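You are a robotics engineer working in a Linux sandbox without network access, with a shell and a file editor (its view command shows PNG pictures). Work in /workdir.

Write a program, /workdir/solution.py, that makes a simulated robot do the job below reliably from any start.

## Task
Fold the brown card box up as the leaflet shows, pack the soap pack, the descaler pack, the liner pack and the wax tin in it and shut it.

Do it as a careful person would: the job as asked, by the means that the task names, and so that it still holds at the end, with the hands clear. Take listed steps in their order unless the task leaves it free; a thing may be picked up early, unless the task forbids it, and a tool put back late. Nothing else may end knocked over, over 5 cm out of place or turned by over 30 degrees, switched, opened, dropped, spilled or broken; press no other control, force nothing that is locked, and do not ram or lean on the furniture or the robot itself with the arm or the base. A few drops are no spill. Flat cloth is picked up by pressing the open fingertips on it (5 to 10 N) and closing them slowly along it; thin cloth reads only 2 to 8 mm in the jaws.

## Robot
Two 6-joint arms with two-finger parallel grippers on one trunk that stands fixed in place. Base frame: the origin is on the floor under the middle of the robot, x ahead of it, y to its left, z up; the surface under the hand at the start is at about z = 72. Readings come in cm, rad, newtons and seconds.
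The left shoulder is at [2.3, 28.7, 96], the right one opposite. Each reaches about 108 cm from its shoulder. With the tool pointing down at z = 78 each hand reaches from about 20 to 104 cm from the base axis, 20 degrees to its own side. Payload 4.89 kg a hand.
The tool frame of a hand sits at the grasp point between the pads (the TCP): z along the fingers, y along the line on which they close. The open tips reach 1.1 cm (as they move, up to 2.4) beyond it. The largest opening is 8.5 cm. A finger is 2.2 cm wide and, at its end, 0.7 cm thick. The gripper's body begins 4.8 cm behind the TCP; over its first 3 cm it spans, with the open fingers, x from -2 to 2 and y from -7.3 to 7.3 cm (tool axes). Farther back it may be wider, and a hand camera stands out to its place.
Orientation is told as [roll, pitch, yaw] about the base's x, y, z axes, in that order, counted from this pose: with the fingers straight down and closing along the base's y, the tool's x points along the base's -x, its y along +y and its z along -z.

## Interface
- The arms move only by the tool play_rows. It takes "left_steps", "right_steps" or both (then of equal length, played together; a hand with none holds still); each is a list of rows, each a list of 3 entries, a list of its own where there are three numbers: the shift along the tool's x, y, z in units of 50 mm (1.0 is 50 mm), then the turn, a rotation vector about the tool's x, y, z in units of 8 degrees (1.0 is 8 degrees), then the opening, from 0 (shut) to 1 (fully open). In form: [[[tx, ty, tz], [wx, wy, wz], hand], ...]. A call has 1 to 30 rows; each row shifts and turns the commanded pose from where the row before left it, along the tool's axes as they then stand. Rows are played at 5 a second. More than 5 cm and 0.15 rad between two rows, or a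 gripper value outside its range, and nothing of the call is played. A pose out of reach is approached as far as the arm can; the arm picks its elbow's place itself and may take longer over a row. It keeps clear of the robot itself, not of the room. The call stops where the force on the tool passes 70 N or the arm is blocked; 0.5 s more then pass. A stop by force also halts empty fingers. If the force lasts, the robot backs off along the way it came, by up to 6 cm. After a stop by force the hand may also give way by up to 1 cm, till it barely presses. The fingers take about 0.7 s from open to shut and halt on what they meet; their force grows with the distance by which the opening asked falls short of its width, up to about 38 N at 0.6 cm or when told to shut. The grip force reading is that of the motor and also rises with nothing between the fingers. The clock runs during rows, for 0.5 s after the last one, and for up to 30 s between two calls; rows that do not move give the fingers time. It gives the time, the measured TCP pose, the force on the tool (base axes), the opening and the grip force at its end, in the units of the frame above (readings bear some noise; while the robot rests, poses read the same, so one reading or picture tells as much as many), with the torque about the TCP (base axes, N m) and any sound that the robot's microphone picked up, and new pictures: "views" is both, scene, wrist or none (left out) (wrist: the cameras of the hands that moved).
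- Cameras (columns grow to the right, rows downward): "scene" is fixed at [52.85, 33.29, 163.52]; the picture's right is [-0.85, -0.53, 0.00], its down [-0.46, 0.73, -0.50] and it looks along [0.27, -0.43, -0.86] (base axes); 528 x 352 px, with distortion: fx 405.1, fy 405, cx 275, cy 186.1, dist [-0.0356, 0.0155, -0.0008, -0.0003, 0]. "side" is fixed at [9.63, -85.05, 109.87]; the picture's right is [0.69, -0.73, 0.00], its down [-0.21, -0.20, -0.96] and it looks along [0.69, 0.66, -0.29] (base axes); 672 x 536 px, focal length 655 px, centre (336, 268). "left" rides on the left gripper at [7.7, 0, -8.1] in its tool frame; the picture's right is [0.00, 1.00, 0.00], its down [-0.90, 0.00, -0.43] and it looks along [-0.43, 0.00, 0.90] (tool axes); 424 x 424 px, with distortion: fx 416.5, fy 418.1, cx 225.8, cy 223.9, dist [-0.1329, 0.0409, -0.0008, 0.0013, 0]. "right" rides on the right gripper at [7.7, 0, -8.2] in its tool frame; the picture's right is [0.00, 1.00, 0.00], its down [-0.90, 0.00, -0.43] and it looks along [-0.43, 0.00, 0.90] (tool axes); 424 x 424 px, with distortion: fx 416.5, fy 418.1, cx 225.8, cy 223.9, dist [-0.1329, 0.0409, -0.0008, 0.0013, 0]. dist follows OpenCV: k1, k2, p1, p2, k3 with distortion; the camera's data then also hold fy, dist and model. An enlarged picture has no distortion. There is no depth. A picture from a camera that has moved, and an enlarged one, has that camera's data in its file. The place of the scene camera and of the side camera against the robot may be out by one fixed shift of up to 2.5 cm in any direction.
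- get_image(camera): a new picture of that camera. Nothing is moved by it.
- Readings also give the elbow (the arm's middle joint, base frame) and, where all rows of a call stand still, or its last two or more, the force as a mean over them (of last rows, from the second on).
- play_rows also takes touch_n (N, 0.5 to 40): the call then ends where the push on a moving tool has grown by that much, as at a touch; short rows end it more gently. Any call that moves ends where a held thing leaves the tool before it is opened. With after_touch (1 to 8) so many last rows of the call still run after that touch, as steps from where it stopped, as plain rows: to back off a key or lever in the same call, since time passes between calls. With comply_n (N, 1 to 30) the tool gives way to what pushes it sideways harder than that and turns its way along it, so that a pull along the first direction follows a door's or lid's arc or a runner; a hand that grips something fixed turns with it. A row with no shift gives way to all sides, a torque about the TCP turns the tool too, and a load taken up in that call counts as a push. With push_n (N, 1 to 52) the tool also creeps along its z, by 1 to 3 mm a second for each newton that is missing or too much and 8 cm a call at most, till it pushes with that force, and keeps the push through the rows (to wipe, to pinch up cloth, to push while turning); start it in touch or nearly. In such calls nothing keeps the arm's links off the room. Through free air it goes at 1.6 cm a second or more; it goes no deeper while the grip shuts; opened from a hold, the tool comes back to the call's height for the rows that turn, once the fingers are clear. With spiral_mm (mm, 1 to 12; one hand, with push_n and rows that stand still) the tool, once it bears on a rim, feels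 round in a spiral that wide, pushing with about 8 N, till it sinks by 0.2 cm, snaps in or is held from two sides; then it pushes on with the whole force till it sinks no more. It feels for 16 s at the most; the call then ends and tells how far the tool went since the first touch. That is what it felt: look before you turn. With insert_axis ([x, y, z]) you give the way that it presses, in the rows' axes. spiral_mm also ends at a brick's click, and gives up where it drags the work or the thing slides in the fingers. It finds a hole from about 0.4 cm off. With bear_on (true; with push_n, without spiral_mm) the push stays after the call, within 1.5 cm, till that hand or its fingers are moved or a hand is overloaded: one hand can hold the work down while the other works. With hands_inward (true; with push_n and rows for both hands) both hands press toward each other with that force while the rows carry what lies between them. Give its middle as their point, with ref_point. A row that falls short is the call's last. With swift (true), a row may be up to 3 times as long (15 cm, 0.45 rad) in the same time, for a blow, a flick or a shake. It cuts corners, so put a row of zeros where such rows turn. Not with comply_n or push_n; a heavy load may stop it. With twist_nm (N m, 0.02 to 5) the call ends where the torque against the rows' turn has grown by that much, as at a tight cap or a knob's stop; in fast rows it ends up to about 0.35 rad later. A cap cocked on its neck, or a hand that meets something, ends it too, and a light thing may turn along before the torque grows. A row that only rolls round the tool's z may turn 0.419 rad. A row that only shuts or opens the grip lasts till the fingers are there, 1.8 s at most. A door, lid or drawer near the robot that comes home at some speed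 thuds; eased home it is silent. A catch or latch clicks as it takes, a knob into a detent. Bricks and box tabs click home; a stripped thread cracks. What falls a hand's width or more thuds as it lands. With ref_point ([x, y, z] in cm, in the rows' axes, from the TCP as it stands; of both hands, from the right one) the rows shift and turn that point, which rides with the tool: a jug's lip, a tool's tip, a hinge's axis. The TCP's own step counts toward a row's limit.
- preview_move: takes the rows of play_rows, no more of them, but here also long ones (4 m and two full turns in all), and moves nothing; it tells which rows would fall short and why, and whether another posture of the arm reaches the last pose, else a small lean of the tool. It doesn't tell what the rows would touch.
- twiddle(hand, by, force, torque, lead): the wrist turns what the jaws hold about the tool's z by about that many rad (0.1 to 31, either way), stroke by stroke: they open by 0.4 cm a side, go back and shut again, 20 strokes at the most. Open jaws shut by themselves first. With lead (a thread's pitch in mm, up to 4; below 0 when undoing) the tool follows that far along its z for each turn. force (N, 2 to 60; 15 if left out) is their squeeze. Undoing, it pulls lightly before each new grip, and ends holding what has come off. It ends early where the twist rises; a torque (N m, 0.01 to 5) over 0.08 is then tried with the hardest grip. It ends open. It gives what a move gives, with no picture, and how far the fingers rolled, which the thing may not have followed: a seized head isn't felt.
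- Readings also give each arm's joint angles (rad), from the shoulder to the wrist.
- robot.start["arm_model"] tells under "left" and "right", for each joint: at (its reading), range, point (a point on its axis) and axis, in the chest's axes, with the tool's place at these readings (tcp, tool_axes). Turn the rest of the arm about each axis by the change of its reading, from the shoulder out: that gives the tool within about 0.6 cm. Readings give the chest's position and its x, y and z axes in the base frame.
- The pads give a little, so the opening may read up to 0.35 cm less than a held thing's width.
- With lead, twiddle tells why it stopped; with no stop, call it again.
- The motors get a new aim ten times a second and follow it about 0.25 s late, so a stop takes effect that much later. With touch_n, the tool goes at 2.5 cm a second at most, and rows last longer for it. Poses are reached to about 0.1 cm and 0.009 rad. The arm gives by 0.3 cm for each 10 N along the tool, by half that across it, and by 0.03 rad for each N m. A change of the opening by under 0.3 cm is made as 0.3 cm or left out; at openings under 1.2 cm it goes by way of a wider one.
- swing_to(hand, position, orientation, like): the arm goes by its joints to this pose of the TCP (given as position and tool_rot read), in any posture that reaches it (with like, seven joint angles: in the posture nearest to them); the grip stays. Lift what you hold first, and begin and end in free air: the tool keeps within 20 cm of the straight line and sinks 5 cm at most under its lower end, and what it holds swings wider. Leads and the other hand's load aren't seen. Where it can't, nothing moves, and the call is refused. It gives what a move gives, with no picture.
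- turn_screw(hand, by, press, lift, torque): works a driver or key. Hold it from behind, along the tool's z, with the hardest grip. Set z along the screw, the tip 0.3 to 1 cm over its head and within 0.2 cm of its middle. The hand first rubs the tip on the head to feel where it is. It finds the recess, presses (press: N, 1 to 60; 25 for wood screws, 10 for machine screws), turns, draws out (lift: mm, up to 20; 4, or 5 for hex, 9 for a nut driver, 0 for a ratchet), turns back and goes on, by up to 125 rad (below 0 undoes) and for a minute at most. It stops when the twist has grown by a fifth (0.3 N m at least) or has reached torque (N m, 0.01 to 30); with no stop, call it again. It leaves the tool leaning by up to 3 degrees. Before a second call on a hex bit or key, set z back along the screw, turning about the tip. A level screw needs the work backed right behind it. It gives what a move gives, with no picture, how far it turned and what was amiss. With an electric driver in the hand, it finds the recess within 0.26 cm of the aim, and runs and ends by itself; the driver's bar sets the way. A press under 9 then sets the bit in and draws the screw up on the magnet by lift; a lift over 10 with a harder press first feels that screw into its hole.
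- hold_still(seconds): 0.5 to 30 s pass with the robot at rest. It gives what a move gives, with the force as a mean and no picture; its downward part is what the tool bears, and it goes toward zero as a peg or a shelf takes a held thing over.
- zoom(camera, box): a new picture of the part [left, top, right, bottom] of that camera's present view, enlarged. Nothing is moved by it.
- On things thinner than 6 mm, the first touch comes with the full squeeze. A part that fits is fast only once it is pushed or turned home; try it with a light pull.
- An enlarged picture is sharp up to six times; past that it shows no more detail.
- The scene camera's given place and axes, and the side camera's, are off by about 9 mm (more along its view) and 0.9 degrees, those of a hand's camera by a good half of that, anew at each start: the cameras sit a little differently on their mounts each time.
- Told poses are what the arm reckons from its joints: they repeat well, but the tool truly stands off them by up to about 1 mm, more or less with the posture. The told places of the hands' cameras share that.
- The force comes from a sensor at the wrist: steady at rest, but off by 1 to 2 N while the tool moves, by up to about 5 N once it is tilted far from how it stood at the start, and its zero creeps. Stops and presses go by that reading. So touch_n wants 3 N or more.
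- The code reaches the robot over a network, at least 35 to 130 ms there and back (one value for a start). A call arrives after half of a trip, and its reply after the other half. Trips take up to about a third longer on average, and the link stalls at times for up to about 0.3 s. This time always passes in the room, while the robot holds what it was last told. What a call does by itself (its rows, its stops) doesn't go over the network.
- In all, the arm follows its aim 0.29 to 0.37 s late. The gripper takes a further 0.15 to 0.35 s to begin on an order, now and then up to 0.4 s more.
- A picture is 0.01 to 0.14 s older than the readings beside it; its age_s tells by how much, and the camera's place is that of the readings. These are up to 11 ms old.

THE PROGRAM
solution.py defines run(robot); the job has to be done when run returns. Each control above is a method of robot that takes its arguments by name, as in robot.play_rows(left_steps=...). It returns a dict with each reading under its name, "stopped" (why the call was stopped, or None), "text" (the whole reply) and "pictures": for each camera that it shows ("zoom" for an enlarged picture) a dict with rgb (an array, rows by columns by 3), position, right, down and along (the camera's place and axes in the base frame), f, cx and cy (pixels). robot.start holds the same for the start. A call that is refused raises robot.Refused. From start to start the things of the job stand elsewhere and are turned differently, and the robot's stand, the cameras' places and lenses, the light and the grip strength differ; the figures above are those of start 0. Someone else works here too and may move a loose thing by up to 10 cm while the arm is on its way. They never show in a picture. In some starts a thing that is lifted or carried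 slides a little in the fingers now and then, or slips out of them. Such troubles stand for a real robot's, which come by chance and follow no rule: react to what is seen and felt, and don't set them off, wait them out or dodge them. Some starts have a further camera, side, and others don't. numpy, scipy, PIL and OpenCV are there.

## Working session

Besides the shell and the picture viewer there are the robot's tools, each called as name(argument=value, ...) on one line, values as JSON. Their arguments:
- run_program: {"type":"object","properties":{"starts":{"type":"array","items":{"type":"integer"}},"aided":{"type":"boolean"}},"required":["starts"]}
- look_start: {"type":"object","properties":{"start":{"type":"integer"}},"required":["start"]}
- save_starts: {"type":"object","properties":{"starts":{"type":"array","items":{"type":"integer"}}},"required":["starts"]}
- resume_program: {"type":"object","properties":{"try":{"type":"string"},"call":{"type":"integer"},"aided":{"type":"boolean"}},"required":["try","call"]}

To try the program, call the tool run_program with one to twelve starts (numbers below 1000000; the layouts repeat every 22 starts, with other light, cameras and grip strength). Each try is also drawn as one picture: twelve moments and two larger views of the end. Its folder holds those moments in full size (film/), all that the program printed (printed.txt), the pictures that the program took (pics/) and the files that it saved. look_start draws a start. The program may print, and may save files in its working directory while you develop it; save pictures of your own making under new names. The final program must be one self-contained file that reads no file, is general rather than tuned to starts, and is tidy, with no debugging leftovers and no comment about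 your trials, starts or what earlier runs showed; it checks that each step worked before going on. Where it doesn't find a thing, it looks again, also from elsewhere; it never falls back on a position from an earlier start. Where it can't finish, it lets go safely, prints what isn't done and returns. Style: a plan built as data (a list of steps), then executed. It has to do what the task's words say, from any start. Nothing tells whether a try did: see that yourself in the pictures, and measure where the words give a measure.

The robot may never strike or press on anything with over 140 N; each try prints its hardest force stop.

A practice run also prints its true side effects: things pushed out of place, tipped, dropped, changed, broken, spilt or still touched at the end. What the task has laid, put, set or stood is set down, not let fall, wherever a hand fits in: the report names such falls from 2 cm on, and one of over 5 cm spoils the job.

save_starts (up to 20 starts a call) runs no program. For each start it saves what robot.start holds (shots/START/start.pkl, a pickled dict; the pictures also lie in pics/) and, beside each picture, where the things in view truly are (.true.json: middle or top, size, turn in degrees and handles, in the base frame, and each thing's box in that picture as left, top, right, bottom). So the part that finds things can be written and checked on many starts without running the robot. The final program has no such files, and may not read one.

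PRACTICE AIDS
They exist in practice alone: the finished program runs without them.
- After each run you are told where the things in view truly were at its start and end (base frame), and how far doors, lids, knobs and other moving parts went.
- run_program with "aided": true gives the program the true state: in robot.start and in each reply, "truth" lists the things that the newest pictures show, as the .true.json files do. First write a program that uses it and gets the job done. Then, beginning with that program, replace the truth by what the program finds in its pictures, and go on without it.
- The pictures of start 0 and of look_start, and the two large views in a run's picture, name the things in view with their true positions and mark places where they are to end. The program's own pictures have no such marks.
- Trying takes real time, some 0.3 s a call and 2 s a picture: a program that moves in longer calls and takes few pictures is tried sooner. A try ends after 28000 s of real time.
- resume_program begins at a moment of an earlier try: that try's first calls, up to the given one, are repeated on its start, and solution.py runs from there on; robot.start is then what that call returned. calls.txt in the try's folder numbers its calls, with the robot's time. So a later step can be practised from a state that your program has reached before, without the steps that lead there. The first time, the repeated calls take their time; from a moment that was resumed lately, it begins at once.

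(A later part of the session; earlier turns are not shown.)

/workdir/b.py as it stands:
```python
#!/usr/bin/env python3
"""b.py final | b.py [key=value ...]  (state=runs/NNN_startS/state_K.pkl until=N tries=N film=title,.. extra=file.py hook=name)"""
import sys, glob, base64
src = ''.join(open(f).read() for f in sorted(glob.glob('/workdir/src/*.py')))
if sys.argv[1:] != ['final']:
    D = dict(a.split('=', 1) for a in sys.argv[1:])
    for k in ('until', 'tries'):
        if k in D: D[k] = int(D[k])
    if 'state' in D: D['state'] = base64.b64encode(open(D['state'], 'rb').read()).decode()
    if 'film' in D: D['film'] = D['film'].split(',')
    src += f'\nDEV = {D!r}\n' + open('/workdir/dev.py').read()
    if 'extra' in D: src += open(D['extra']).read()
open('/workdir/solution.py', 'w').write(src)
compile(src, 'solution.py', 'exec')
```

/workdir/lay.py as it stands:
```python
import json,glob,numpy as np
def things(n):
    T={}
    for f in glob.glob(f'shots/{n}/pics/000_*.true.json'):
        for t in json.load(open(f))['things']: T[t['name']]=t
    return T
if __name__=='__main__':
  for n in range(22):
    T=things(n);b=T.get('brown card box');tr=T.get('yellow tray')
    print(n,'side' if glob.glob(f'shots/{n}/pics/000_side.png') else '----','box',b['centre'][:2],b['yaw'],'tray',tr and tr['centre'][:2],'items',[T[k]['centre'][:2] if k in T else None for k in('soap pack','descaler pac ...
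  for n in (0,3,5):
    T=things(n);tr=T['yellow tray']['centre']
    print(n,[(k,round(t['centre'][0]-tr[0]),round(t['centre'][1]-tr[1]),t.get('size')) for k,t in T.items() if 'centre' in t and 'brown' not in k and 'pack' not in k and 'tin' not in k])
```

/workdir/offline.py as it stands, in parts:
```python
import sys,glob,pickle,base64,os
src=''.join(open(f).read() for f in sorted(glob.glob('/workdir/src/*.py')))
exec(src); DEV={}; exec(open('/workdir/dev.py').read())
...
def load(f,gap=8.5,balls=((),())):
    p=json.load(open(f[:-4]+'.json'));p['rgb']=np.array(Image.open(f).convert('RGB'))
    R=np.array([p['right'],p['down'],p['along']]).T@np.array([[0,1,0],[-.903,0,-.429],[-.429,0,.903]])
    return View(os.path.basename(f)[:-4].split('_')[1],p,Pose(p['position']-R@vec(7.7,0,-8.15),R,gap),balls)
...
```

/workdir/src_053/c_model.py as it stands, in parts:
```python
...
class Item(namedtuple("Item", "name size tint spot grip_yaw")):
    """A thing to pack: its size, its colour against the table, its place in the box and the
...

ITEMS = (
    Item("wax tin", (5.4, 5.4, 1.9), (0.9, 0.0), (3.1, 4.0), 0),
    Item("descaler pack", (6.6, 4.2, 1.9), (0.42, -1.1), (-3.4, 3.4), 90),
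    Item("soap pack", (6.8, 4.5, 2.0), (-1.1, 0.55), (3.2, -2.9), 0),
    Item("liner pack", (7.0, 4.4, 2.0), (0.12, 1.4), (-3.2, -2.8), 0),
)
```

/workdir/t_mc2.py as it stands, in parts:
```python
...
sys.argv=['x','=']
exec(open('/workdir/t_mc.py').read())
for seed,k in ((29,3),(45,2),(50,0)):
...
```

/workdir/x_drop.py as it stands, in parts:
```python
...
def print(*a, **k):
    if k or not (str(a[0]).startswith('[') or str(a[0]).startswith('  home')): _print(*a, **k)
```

View /workdir/v/end053_close.png

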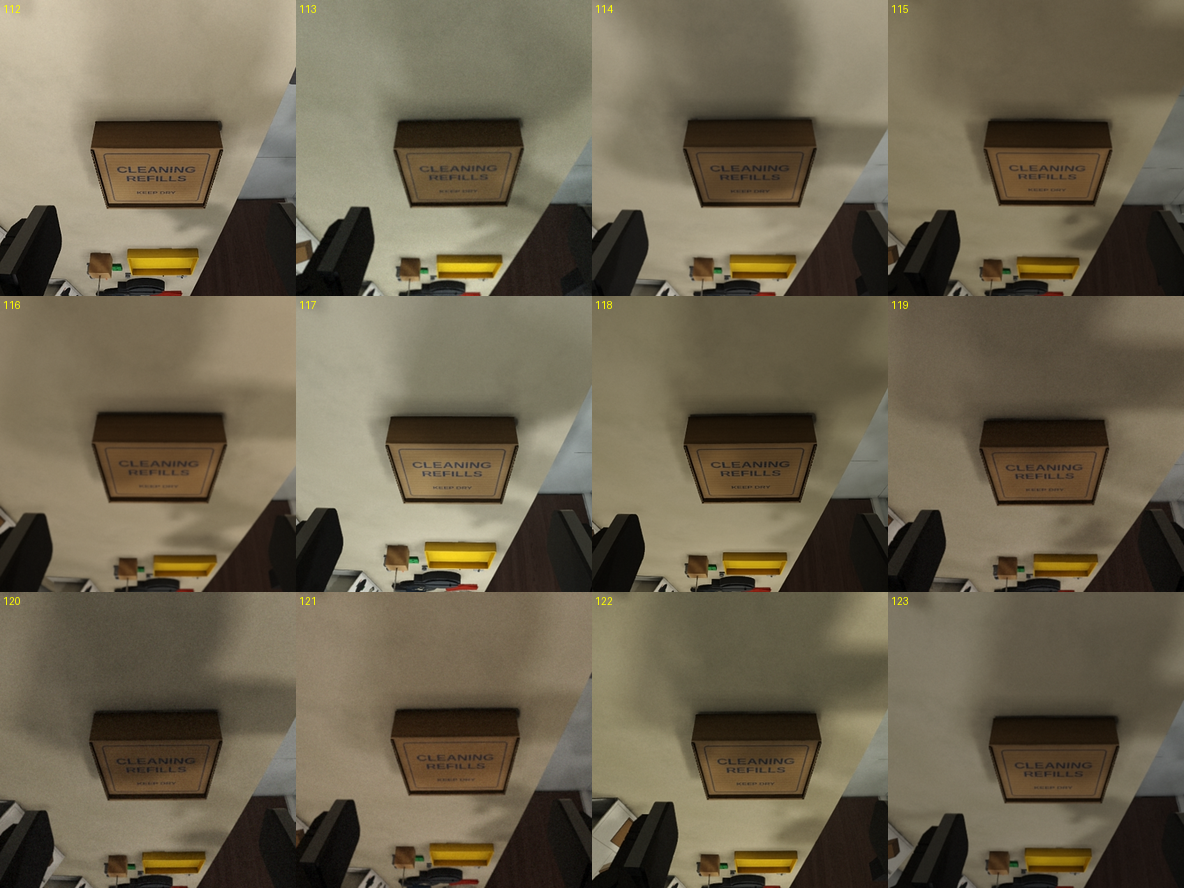

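View /workdir/v/end053_scene.png

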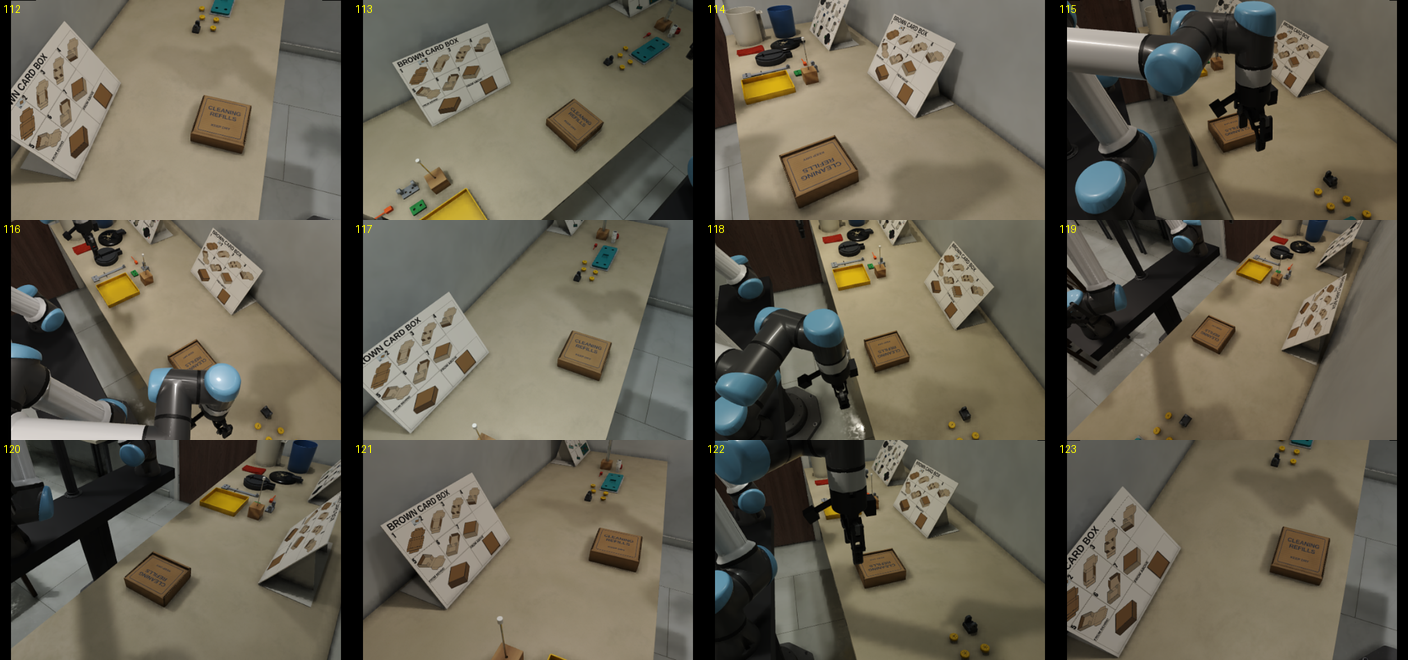

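```bash
cd /workdir && python3 - <<'EOF'
f='src/c_model.py';s=open(f).read()
a=s[s.index('ITEMS = ('):]
b='''ITEMS = (
    Item("soap pack", (6.8, 4.5, 2.0), (-1.1, 0.55), (3.3, 3.3), 0),
    Item("descaler pack", (6.6, 4.2, 1.9), (0.42, -1.1), (-3.2, 3.4), 90),
    Item("liner pack", (7.0, 4.4, 2.0), (0.12, 1.4), (-3.5, -2.8), 0),
    Item("wax tin", (5.4, 5.4, 1.9), (0.9, 0.0), (3.1, -3.4), 0),
)

'''
print(repr(a[-20:]));open(f,'w').write(s.replace(a,b))
EOF
(timeout 570 python3 dry.py 0 1 2 3 4 5 6 7 8 9 10 > /tmp/a.txt 2>&1 & timeout 570 python3 dry.py 11 12 13 14 15 16 17 18 19 20 21 > /tmp/b.txt 2>&1; wait); cat /tmp/a.txt /tmp/b.txt | sed -E 's/ \[L[^]]*\]//g' | cut -c1-230; cat t_mc.py | head -40
```

```text
'3.2, -2.8), 0),\n)\n\n\n'
0 xe=40 [55.7 -8. ] t=908 lil0 sor20 sor0 del0 lil0 wal0 cpu=10 ['ap=0.4 raise_side']
1 xe=50 [ 65.7 -12. ] t=966 del0 wal0 del0 sol0 del0 lil20 lil0 wal0 cpu=11 ['drag']
2 xe=50 [ 65.7 -14. ] t=944 wal20 sol32 sol0 del0 lir20 lir0 wal0 cpu=10 ['room=-4.3 take/take/pack ball16 at [81. 33. 99.] r5.5 rod [83. 35.]', 'room=-4.3 carry/put/pack ball16 at [81. 33. 99.] r5.5 rod [83. 35.]']
3 xe=40 [55.7 -8. ] t=948 sol0 del0 lil0 sol0 del0 lil0 war20 war0 cpu=11 []
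4 xe=40 [55.7 -8. ] t=932 sol0 lil0 sol0 der32 del0 lil0 wal0 cpu=11 []
5 xe=40 [55.7 -6. ] t=881 wal0 sol0 del0 lil0 wal0 cpu=10 []
6 xe=35 [52.2  0. ] t=911 sol0 lil0 sol0 del0 lil0 wal0 cpu=10 ['m=-1.0 shut_lid']
7 xe=55 [70.7 -8. ] t=931 del0 sol0 del0 lil42 lil0 war32 war0 cpu=9 []
8 xe=50 [ 65.7 -12. ] t=889 sol0 del0 lil0 wal32 wal0 cpu=9 []
9 xe=35 [52.3  0. ] t=895 lil0 sol0 del0 lil0 wal0 cpu=10 ['m=-0.9 shut_lid']
10 xe=40 [55.7 -8. ] t=907 sol0 wal0 sol0 del0 lil0 wal0 cpu=10 []
11 xe=45 [ 60.7 -14. ] t=885 sol0 del0 lil0 wal20 wal0 cpu=10 []
12 xe=40 [55.8 -8. ] t=904 sol0 wal0 sol0 del0 lil0 wal0 cpu=10 []
13 xe=50 [ 65.7 -12. ] t=909 lil0 sol0 del0 lil0 wal42 wal0 cpu=9 []
14 xe=25 [55.7 -8. ] t=953 sor0 del0 lil0 wal0 sor0 der0 lil0 wal0 cpu=11 ['room=-1.3 hold/raise_side ball16 at [55. 25. 99.] r5.5 rod [58. 30.]', 'room=-1.3 hold/raise_side ball16 at [55. 25. 94.] r5.5 rod [58. 30.]', 'room=-1.3 
15 xe=30 [51.7  0. ] t=913 sol0 wal0 sor0 del0 lil0 wal0 cpu=11 ['room=0.1 put/set_aside/clear_way ball16 at [56. 37. 99.] r5.5 rod [63. 40.]', 'room=0.1 let_go/put/set_aside ball16 at [56. 37. 99.] r5.5 rod [63. 40.]', 'm=-1.3 sh
16 xe=45 [ 60.7 -14. ] t=908 sol0 sol0 del0 lil0 war20 war0 cpu=10 []
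17 xe=50 [ 65.7 -12. ] t=939 del0 waX waX war0 sol32 sol0 del0 lir0 war0 cpu=14 ['room=-0.5 put/set_aside/clear_way ball16 at [77. 23. 99.] r5.5 rod [83. 25.]', 'room=-0.5 let_go/put/set_aside ball16 at [77. 23. 99.] r5.5 rod [83.
18 xe=45 [ 60.7 -14. ] t=930 sol0 lil20 sol0 del20 del0 lil0 wal0 cpu=10 []
19 xe=40 [55.7 -8. ] t=947 sol0 del0 lil0 sor0 der0 lil0 war0 cpu=12 ['room=-0.4 put/set_aside/clear_way ball16 at [67. 26. 99.] r5.5 rod [73. 25.]', 'room=-0.4 let_go/put/set_aside ball16 at [67. 26. 99.] r5.5 rod [73. 25.]']
20 xe=50 [ 65.7 -12. ] t=908 lil0 sol0 del32 del0 lil0 wal0 cpu=9 ['room=0.0 take/take/pack ball16 at [76. 32. 99.] r5.5 rod [83. 35.]', 'room=0.0 carry/put/pack ball16 at [76. 32. 99.] r5.5 rod [83. 35.]']
21 xe=40 [55.7 -8. ] t=911 sol0 del0 sol0 der0 lir0 war0 cpu=11 ['room=-0.4 put/set_aside/clear_way ball16 at [67. 26. 99.] r5.5 rod [73. 25.]', 'room=-0.4 let_go/put/set_aside ball16 at [67. 26. 99.] r5.5 rod [73. 25.]']
"""dry run on made-up layouts"""
import sys
args=sys.argv[1:];__name__='x';sys.argv=sys.argv[:1]
exec(open('/workdir/dry.py').read())
def made(seed):
    g=np.random.default_rng(seed)
    while True:
        n=g.integers(22);TT=lay.things(n);b=TT['brown card box'];tr=TT.get('yellow tray')
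        xe,ty=(tr['centre'][0]-14.6,tr['centre'][1]) if tr else (TT['lift rod']['centre'][0]-33.4,TT['lift rod']['centre'][1]+2.3) if 'lift rod' in TT else (XE[n],TY[n])
        room=FakeRoom(xe,ty)
        for _ in range(50):
            mid=Frame(*b['centre'][:2],b['yaw']).to_world(MIDDLE)[:2]+g.uniform(-6,6,2);yaw=g.uniform(0,360) if g.random()<.4 else g.uniform(60,270)
            F=Frame(*(mid-(yawed(yaw)@MIDDLE)[:2]),yaw);P=F.to_world(BLANK)
            if P[:,0].min()>xe+1 and room.clearance(P).min()>2 and mid[0]<89: break
        else: continue
        places={}
        for it in ITEMS:
            for _ in range(500):
                p=place_at((xe+g.uniform(14,55),ty+g.uniform(-50,-15)),g.uniform(-180,180));o=frame_of(p).origin
                if o[0]<104 and it.distance(p,P).min()>1.5 and room.clearance([o])[0]>6 and all(np.linalg.norm(frame_of(q).origin-o)>8.3 for q in places.values()):
                    places[it]=p;break
        if len(places)==4: return n,xe,ty,room,F,places
for seed in (map(int,args[1:]) if args[0]=='=' else range(*map(int,args))):
    n,xe,ty,room,F,places=made(seed);t0=time.time()
    Rb.start=pickle.load(open(f'/workdir/shots/{n}/start.pkl','rb'))
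    w=W[0]=Work(Rb());S.update(t=0,bad=[],log=[],lim=dict(m=.3,ap=1,room=0),rod=vec(xe+33,ty-2.3))
    w.box.update(x=F.origin[0],y=F.origin[1],yaw=F.yaw);w.places=places
    head=f'{seed} n={n} xe={xe:.0f} ty={ty:.0f} mid={F.to_world(MIDDLE)[:2].round()} yaw={F.yaw:.0f}'
    st=PLAN[0]
    try:
        w.scan();w.circle('right');w.layout=Layout(w.arms.reach,room);w.home=w.layout.work_place(w.frame,w.places)
        for st in PLAN[1:]:
            if st.action in (fetch_box,pack): st.action(w,*st.arguments)
            if st.action is fetch_box:
                w.box.update({k:90 for k in PANELS if k.endswith(('side','ear','wing'))});w.box.update({'front wall':90,'wall top':84,'inner wall':95,'flap':47})
    except Trouble as e: S['bad'].append(f'TROUBLE {st.title}: {e}')
    print(head,f'cpu={time.time()-t0:.0f}',' '.join(x for x in S['log'] if x[0]!='[' or float(x.split('z')[1].split()[0])>7),list(dict.fromkeys(S['bad'])),flush=True)
```

```bash
cd /workdir && cat dry.py | cut -c1-220; mkdir -p /tmp/old && sed 's#/workdir/src/#/workdir/src_053/#' dry.py > /tmp/old/dry_old.py; sed 's#/workdir/src/#/workdir/src_053/#' offline.py > /tmp/old/offline.py; (cd /tmp/old && PYTHONPATH=/tmp/old:/workdir python3 dry_old.py 2 14 20 2>&1| sed -E 's/ \[L[^]]*\]//g' | cut -c1-330)
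```

```text
"""kinematic dry run of the plan on the 22 layouts"""
import sys,time
exec(open('/workdir/offline.py').read())
import lay
TY={3:27,4:37,9:42,12:42,13:42,14:32,20:37}
XE={3:35,4:40,9:45,12:40,13:50,14:25,20:45}
class FakeRoom(Room):
    def __init__(s,xe,ty):
        g=table_grid(1.0);s.corner=g[0,0,:2];s.edge=xe;x,y=g[...,0],g[...,1]
        ob=(x<20)|(x>xe+80)|((y>ty-11)&(x>xe+4)&(x<xe+25))|((y>ty-7)&(x>xe+4)&(x<xe+40))|((x>xe+60)&(y>ty-47)&(y<ty-3))|((y<ty-102)&(x>xe+25))|(y<-78)
        tall=(x<20)|(np.hypot(x-xe-33.4,y-ty+2.3)<2)|((x>xe+60)&(y>ty-47)&(y<ty-3))|(y<-82)|(y>58)
        e=ndimage.distance_transform_edt
        s.distance=np.array([e(~ob),e(~ob)]+[e(~tall)]*4+[x*0+50])
S={}
def move(self,ways,step=3.,carrying=False,**o):
    rows=self.rows({h:ways.get(h,[]) for h in HANDS},step);n=len(rows['left'])-1
    S['t']+=n*.22+.8
    m=min(self.reach[h].margin(rows[h]) for h in ways)
    B=[[self.reach[h].balls(q) for h,q in zip(HANDS,pair)] for pair in zip(*rows.values())]
    ap=min(room_between(*b) for b in B)
    w=W[0];low=9
    if w.layout:
        for b in B:
            for mid,r in b:
                z=mid[:,2]-r-TABLE; k=(z<22)&(mid[:,0]>w.layout.room.edge+3)
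                rod=np.hypot(*(mid[:,:2]-S['rod']).T)-r-1.5
                if k.any():
                    val=np.where(k,np.where(z<6,w.layout.room.clearance(mid*(1,1,0))-r,rod),99);j=val.argmin()
                    if val[j]<low: low=val[j];S['why']=f'ball{j} at {mid[j].round()} r{r[j]} rod {S["rod"].round()}'
    import inspect
    where='/'.join(f'{f.function}' for f in inspect.stack()[1:5] if f.function not in('go','carry_out','<module>','travel'))
    for k,v in (('m',m),('ap',ap),('room',low)):
        if v<S['lim'][k]: S['bad'].append(f'{k}={v:.1f} {where}'+(' '+S['why'] if k=='room' else ''))
    self.aim.update({h:rows[h][-1] for h in HANDS});return False
Arms.move=move;Arms.settle=lambda *a:None
Arms.force=lambda s,h:np.zeros(3)
Arms.gap=lambda s,h:.3
_req=require
def require(c,t):
    if 'no hand' in t or 'free' in t: _req(c,t)
Work.look=lambda s,*h:[]
def trk(s,v,e,calibrate=()): s.box.update(e);return True
Work.track=trk;Work.confirm=lambda *a:None
Eyes.fit_item=lambda s,i,st,*a,**k:(st,1)
Eyes.find_item=lambda s,i,v,b:W[0].places[i]
Work.holding=lambda s:True
Arms.pose_real=Arms.pose
def _pose(s,h): return s.aim[h] if hasattr(s,'zero') else s.pose_real(h)
Arms.pose=_pose
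_route=Layout.route
def route(s,item,grip,a,b,ob):
    t=time.time();r=_route(s,item,grip,a,b,ob);P=np.array([(p['x'],p['y'],p['z']) for p in r]);d=np.linalg.norm(np.diff(P[:,:2],axis=0),axis=1);hi=np.maximum(P[1:,2],P[:-1,2])
    S['log'].append(f'[L{d.sum():.0f} hi{d[hi>4.5].sum():.0f} z{P[:,2].max():.1f} {time.time()-t:.0f}s]');return r
Layout.route=route
def hold(self,hand,point,axes,force,lookout=None):
    touch=self.frame.tip(point+UP*(1.1*abs(axes[2,0])+.65*abs(axes[2,1])),axes)
    self.arms.travel({hand:raised(touch,1.2),other(hand):lookout or self.lookout(other(hand),touch)});self.arms.go(hand,touch,STILL,step=.15)
Work.hold=hold
_dn=drag_nearer
def drag_nearer(w):
    g=w.layout.drag(w.frame,w.loose);_dn(w);w.box.update(x=g.origin[0],y=g.origin[1]);S['bad'].append('drag')
def take(self,it,ch):
    r=_take(self,it,ch);g=r and self.load[1]
    S['log'].append(f'{it.name[:2]}{g.hand[0]}{np.degrees(np.arccos(-g.axes[2,2])):.0f}' if r else it.name[:2]+'X');return r
Work.take=take;Work.locate=_locate
if __name__=='__main__':
  for n in map(int,sys.argv[1:]) if sys.argv[1:] else range(22):
    TT=lay.things(n);b=TT['brown card box'];tr=TT.get('yellow tray');t0=time.time()
    xe,ty=(tr['centre'][0]-14.6,tr['centre'][1]) if tr else (TT['lift rod']['centre'][0]-33.4,TT['lift rod']['centre'][1]+2.3) if 'lift rod' in TT else (XE[n],TY[n])
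    Rb.start=pickle.load(open(f'/workdir/shots/{n}/start.pkl','rb'))
    w=W[0]=Work(Rb());S.update(t=0,bad=[],log=[],lim=dict(m=.5,ap=1.5,room=.5),rod=vec(xe+33,ty-2.3))
    w.box.update(x=b['centre'][0],y=b['centre'][1],yaw=b['yaw'])
    w.places={it:place_at(TT[it.name]['centre'],TT[it.name]['yaw']) for it in ITEMS}
    w.scan();w.circle('right');w.layout=Layout(w.arms.reach,FakeRoom(xe,ty));w.home=w.layout.work_place(w.frame,w.places)
    try:
        for st in PLAN[1:]: st.action(w,*st.arguments)
    except Trouble as e: S['bad'].append(f'TROUBLE {st.title}: {e}')
    skip=('raise_side',) if n else ()
    print(n,f'xe={xe:.0f}',w.home.origin[:2],f't={S["t"]:.0f}',' '.join(S['log']),f'cpu={time.time()-t0:.0f}',[x for x in dict.fromkeys(S['bad']) if not(x.startswith('ap') and x.split()[1] in skip)],flush=True)
Traceback (most recent call last):
  File "/tmp/old/dry_old.py", line 3, in <module>
    exec(open('/workdir/offline.py').read())
    ~~~~^^^^^^^^^^^^^^^^^^^^^^^^^^^^^^^^^^^^
  File "<string>", line 3, in <module>
  File "<string>", line 10, in <module>
ModuleNotFoundError: No module named 'cv2'
```

```bash
cd /workdir && sed 's#/workdir/offline.py#/tmp/old/offline.py#' dry.py > /tmp/old/dry.py && (cd /tmp/old && PYTHONPATH=$PYTHONPATH:/workdir python3 dry.py 2 14 20 2>&1| sed -E 's/ \[L[^]]*\]//g' | cut -c1-330); python3 - <<'EOF'
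import json,glob
for f in glob.glob('/workdir/shots/3/pics/*.true.json')+glob.glob('/workdir/shots/4/pics/*.true.json'):
    d=json.load(open(f)); d=d if isinstance(d,list) else d.get('things',d)
    r=[t for t in d if isinstance(t,dict) and t.get('name')=='lift rod']
    if r: print(r[0]);break
EOF
python3 dry.py 2 17 | cut -c1-400
```

```text
Traceback (most recent call last):
  File "/tmp/old/dry.py", line 68, in <module>
    TT=lay.things(n);b=TT['brown card box'];tr=TT.get('yellow tray');t0=time.time()
                       ~~^^^^^^^^^^^^^^^^^^
KeyError: 'brown card box'
{'name': 'lift rod', 'centre': [73.4, 34.7, 82.8], 'size': [1.2, 1.2, 20.0], 'yaw': -90.0, 'tilt': 2, 'foot_top_z': [72.8, 92.8], 'box': [180, 302, 193, 376]}
2 xe=50 [ 65.7 -14. ] t=944 wal20 [L17 hi0 z2.7 0s] sol32 [L14 hi0 z1.6 0s] sol0 [L36 hi18 z5.8 1s] del0 [L36 hi13 z5.8 1s] lir20 [L10 hi0 z1.6 0s] lir0 [L20 hi12 z6.0 1s] wal0 [L41 hi12 z5.8 1s] cpu=11 ['room=-4.3 take/take/pack ball16 at [81. 33. 99.] r5.5 rod [83. 35.]', 'room=-4.3 carry/put/pack ball16 at [81. 33. 99.] r5.5 rod [83. 35.]']
17 xe=50 [ 65.7 -12. ] t=939 del0 [L42 hi0 z1.6 0s] waX waX war0 [L19 hi4 z5.2 0s] sol32 [L17 hi0 z1.6 0s] sol0 [L44 hi17 z5.8 1s] del0 [L31 hi14 z6.0 1s] lir0 [L19 hi12 z6.0 1s] war0 [L27 hi15 z6.0 1s] cpu=14 ['room=-0.5 put/set_aside/clear_way ball16 at [77. 23. 99.] r5.5 rod [83. 25.]', 'room=-0.5 let_go/put/set_aside ball16 at [77. 23. 99.] r5.5 rod [83. 25.]', 'room=-3.7 take/take/pack ball16
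```

```bash
cd /workdir && PYTHONPATH=$PYTHONPATH:/workdir python3 /tmp/old/dry.py 2 14 17 20 2>&1| sed -E 's/ \[L[^]]*\]//g' | cut -c1-420
```

```text
2 xe=50 [ 65.7 -14. ] t=946 wal20 wal0 del0 sol32 sol0 lir20 lir0 cpu=11 ['room=-4.3 take/take/pack ball16 at [81. 33. 99.] r5.5 rod [83. 35.]', 'room=-4.3 carry/put/pack ball16 at [81. 33. 99.] r5.5 rod [83. 35.]', 'room=-1.8 take/take/pack ball16 at [81. 30. 99.] r5.5 rod [83. 35.]', 'room=-1.8 carry/put/pack ball16 at [81. 30. 99.] r5.5 rod [83. 35.]']
14 xe=25 [55.7 -8. ] t=954 wal0 del0 sor0 lil0 wal0 der0 sor0 lil0 cpu=11 ['room=-1.3 hold/raise_side ball16 at [55. 25. 99.] r5.5 rod [58. 30.]', 'room=-1.3 hold/raise_side ball16 at [55. 25. 94.] r5.5 rod [58. 30.]', 'room=-1.3 raise_edge/raise_side ball16 at [55. 25. 93.] r5.5 rod [58. 30.]', 'room=-1.1 raise_edge/raise_side ball16 at [55. 25. 93.] r5.5 rod [58. 30.]', 'room=-0.9 raise_edge/raise_side ball16 at [5
17 xe=50 [ 65.7 -12. ] t=932 wal0 der0 wal0 der0 sol32 sor0 lir0 cpu=11 ['room=-0.5 put/set_aside/clear_way ball16 at [77. 23. 99.] r5.5 rod [83. 25.]', 'room=-0.5 let_go/put/set_aside ball16 at [77. 23. 98.] r5.5 rod [83. 25.]', 'room=-0.5 take/take/pack ball16 at [77. 23. 99.] r5.5 rod [83. 25.]', 'room=-0.5 carry/put/pack ball16 at [77. 23. 99.] r5.5 rod [83. 25.]']
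20 xe=50 [ 65.7 -12. ] t=909 lil0 wal0 del32 del0 sol0 lil0 cpu=9 ['room=0.0 take/take/pack ball16 at [76. 32. 99.] r5.5 rod [83. 35.]', 'room=0.0 carry/put/pack ball16 at [76. 32. 99.] r5.5 rod [83. 35.]', 'room=-1.8 take/take/pack ball16 at [81. 30. 99.] r5.5 rod [83. 35.]', 'room=-1.8 carry/put/pack ball16 at [81. 30. 99.] r5.5 rod [83. 35.]']
```

```bash
cd /workdir && sed 's#/workdir/dry.py#/tmp/old/dry.py#' t_mc.py > /tmp/old/t_mc.py && python3 - <<'EOF'
for f in ('/workdir/t_mc.py','/tmp/old/t_mc.py'):
    s=open(f).read().replace('for it in ITEMS:\n            for _ in range(500)','for it in sorted(ITEMS):\n            for _ in range(500)').replace('w.places=places','w.places={i:places[i] for i in ITEMS}')
    open(f,'w').write(s)
EOF
(timeout 560 python3 t_mc.py 0 70 > /tmp/mc_new.txt 2>&1 & PYTHONPATH=$PYTHONPATH:/workdir timeout 560 python3 /tmp/old/t_mc.py 0 70 > /tmp/mc_old.txt 2>&1; wait)
for f in new old; do echo $f $(wc -l < /tmp/mc_$f.txt) trouble $(grep -c TROUBLE /tmp/mc_$f.txt) room $(grep -c 'room=' /tmp/mc_$f.txt) X $(grep -c 'X ' /tmp/mc_$f.txt) m $(grep -c "'m=" /tmp/mc_$f.txt) ap $(grep -c "'ap=" /tmp/mc_$f.txt); grep TROUBLE /tmp/mc_$f.txt | cut -c1-200; done
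```

```text
new 67 trouble 1 room 29 X 3 m 0 ap 0
45 n=20 xe=50 ty=37 mid=[ 83. -28.] yaw=167 cpu=3 wal0 soX soX ['drag', 'TROUBLE pack the soap pack: no hand reaches the soap pack']
old 67 trouble 1 room 30 X 2 m 0 ap 0
45 n=20 xe=50 ty=37 mid=[ 83. -28.] yaw=167 cpu=6 wal0 wal0 del20 del0 soX soX ['drag', 'room=-3.3 take/take/pack ball16 at [81. 32. 99.] r5.5 rod [83. 35.]', 'room=-3.3 carry/put/pack ball16 at [81. 
```

```bash
cd /workdir && ./b.py final && diff solution_053.py solution.py
```

```text
399,402c399,402
<     Item("wax tin", (5.4, 5.4, 1.9), (0.9, 0.0), (3.1, 4.0), 0),
<     Item("descaler pack", (6.6, 4.2, 1.9), (0.42, -1.1), (-3.4, 3.4), 90),
<     Item("soap pack", (6.8, 4.5, 2.0), (-1.1, 0.55), (3.2, -2.9), 0),
<     Item("liner pack", (7.0, 4.4, 2.0), (0.12, 1.4), (-3.2, -2.8), 0),
---
>     Item("soap pack", (6.8, 4.5, 2.0), (-1.1, 0.55), (3.3, 3.3), 0),
>     Item("descaler pack", (6.6, 4.2, 1.9), (0.42, -1.1), (-3.2, 3.4), 90),
>     Item("liner pack", (7.0, 4.4, 2.0), (0.12, 1.4), (-3.5, -2.8), 0),
>     Item("wax tin", (5.4, 5.4, 1.9), (0.9, 0.0), (3.1, -3.4), 0),
404d403
< 
```

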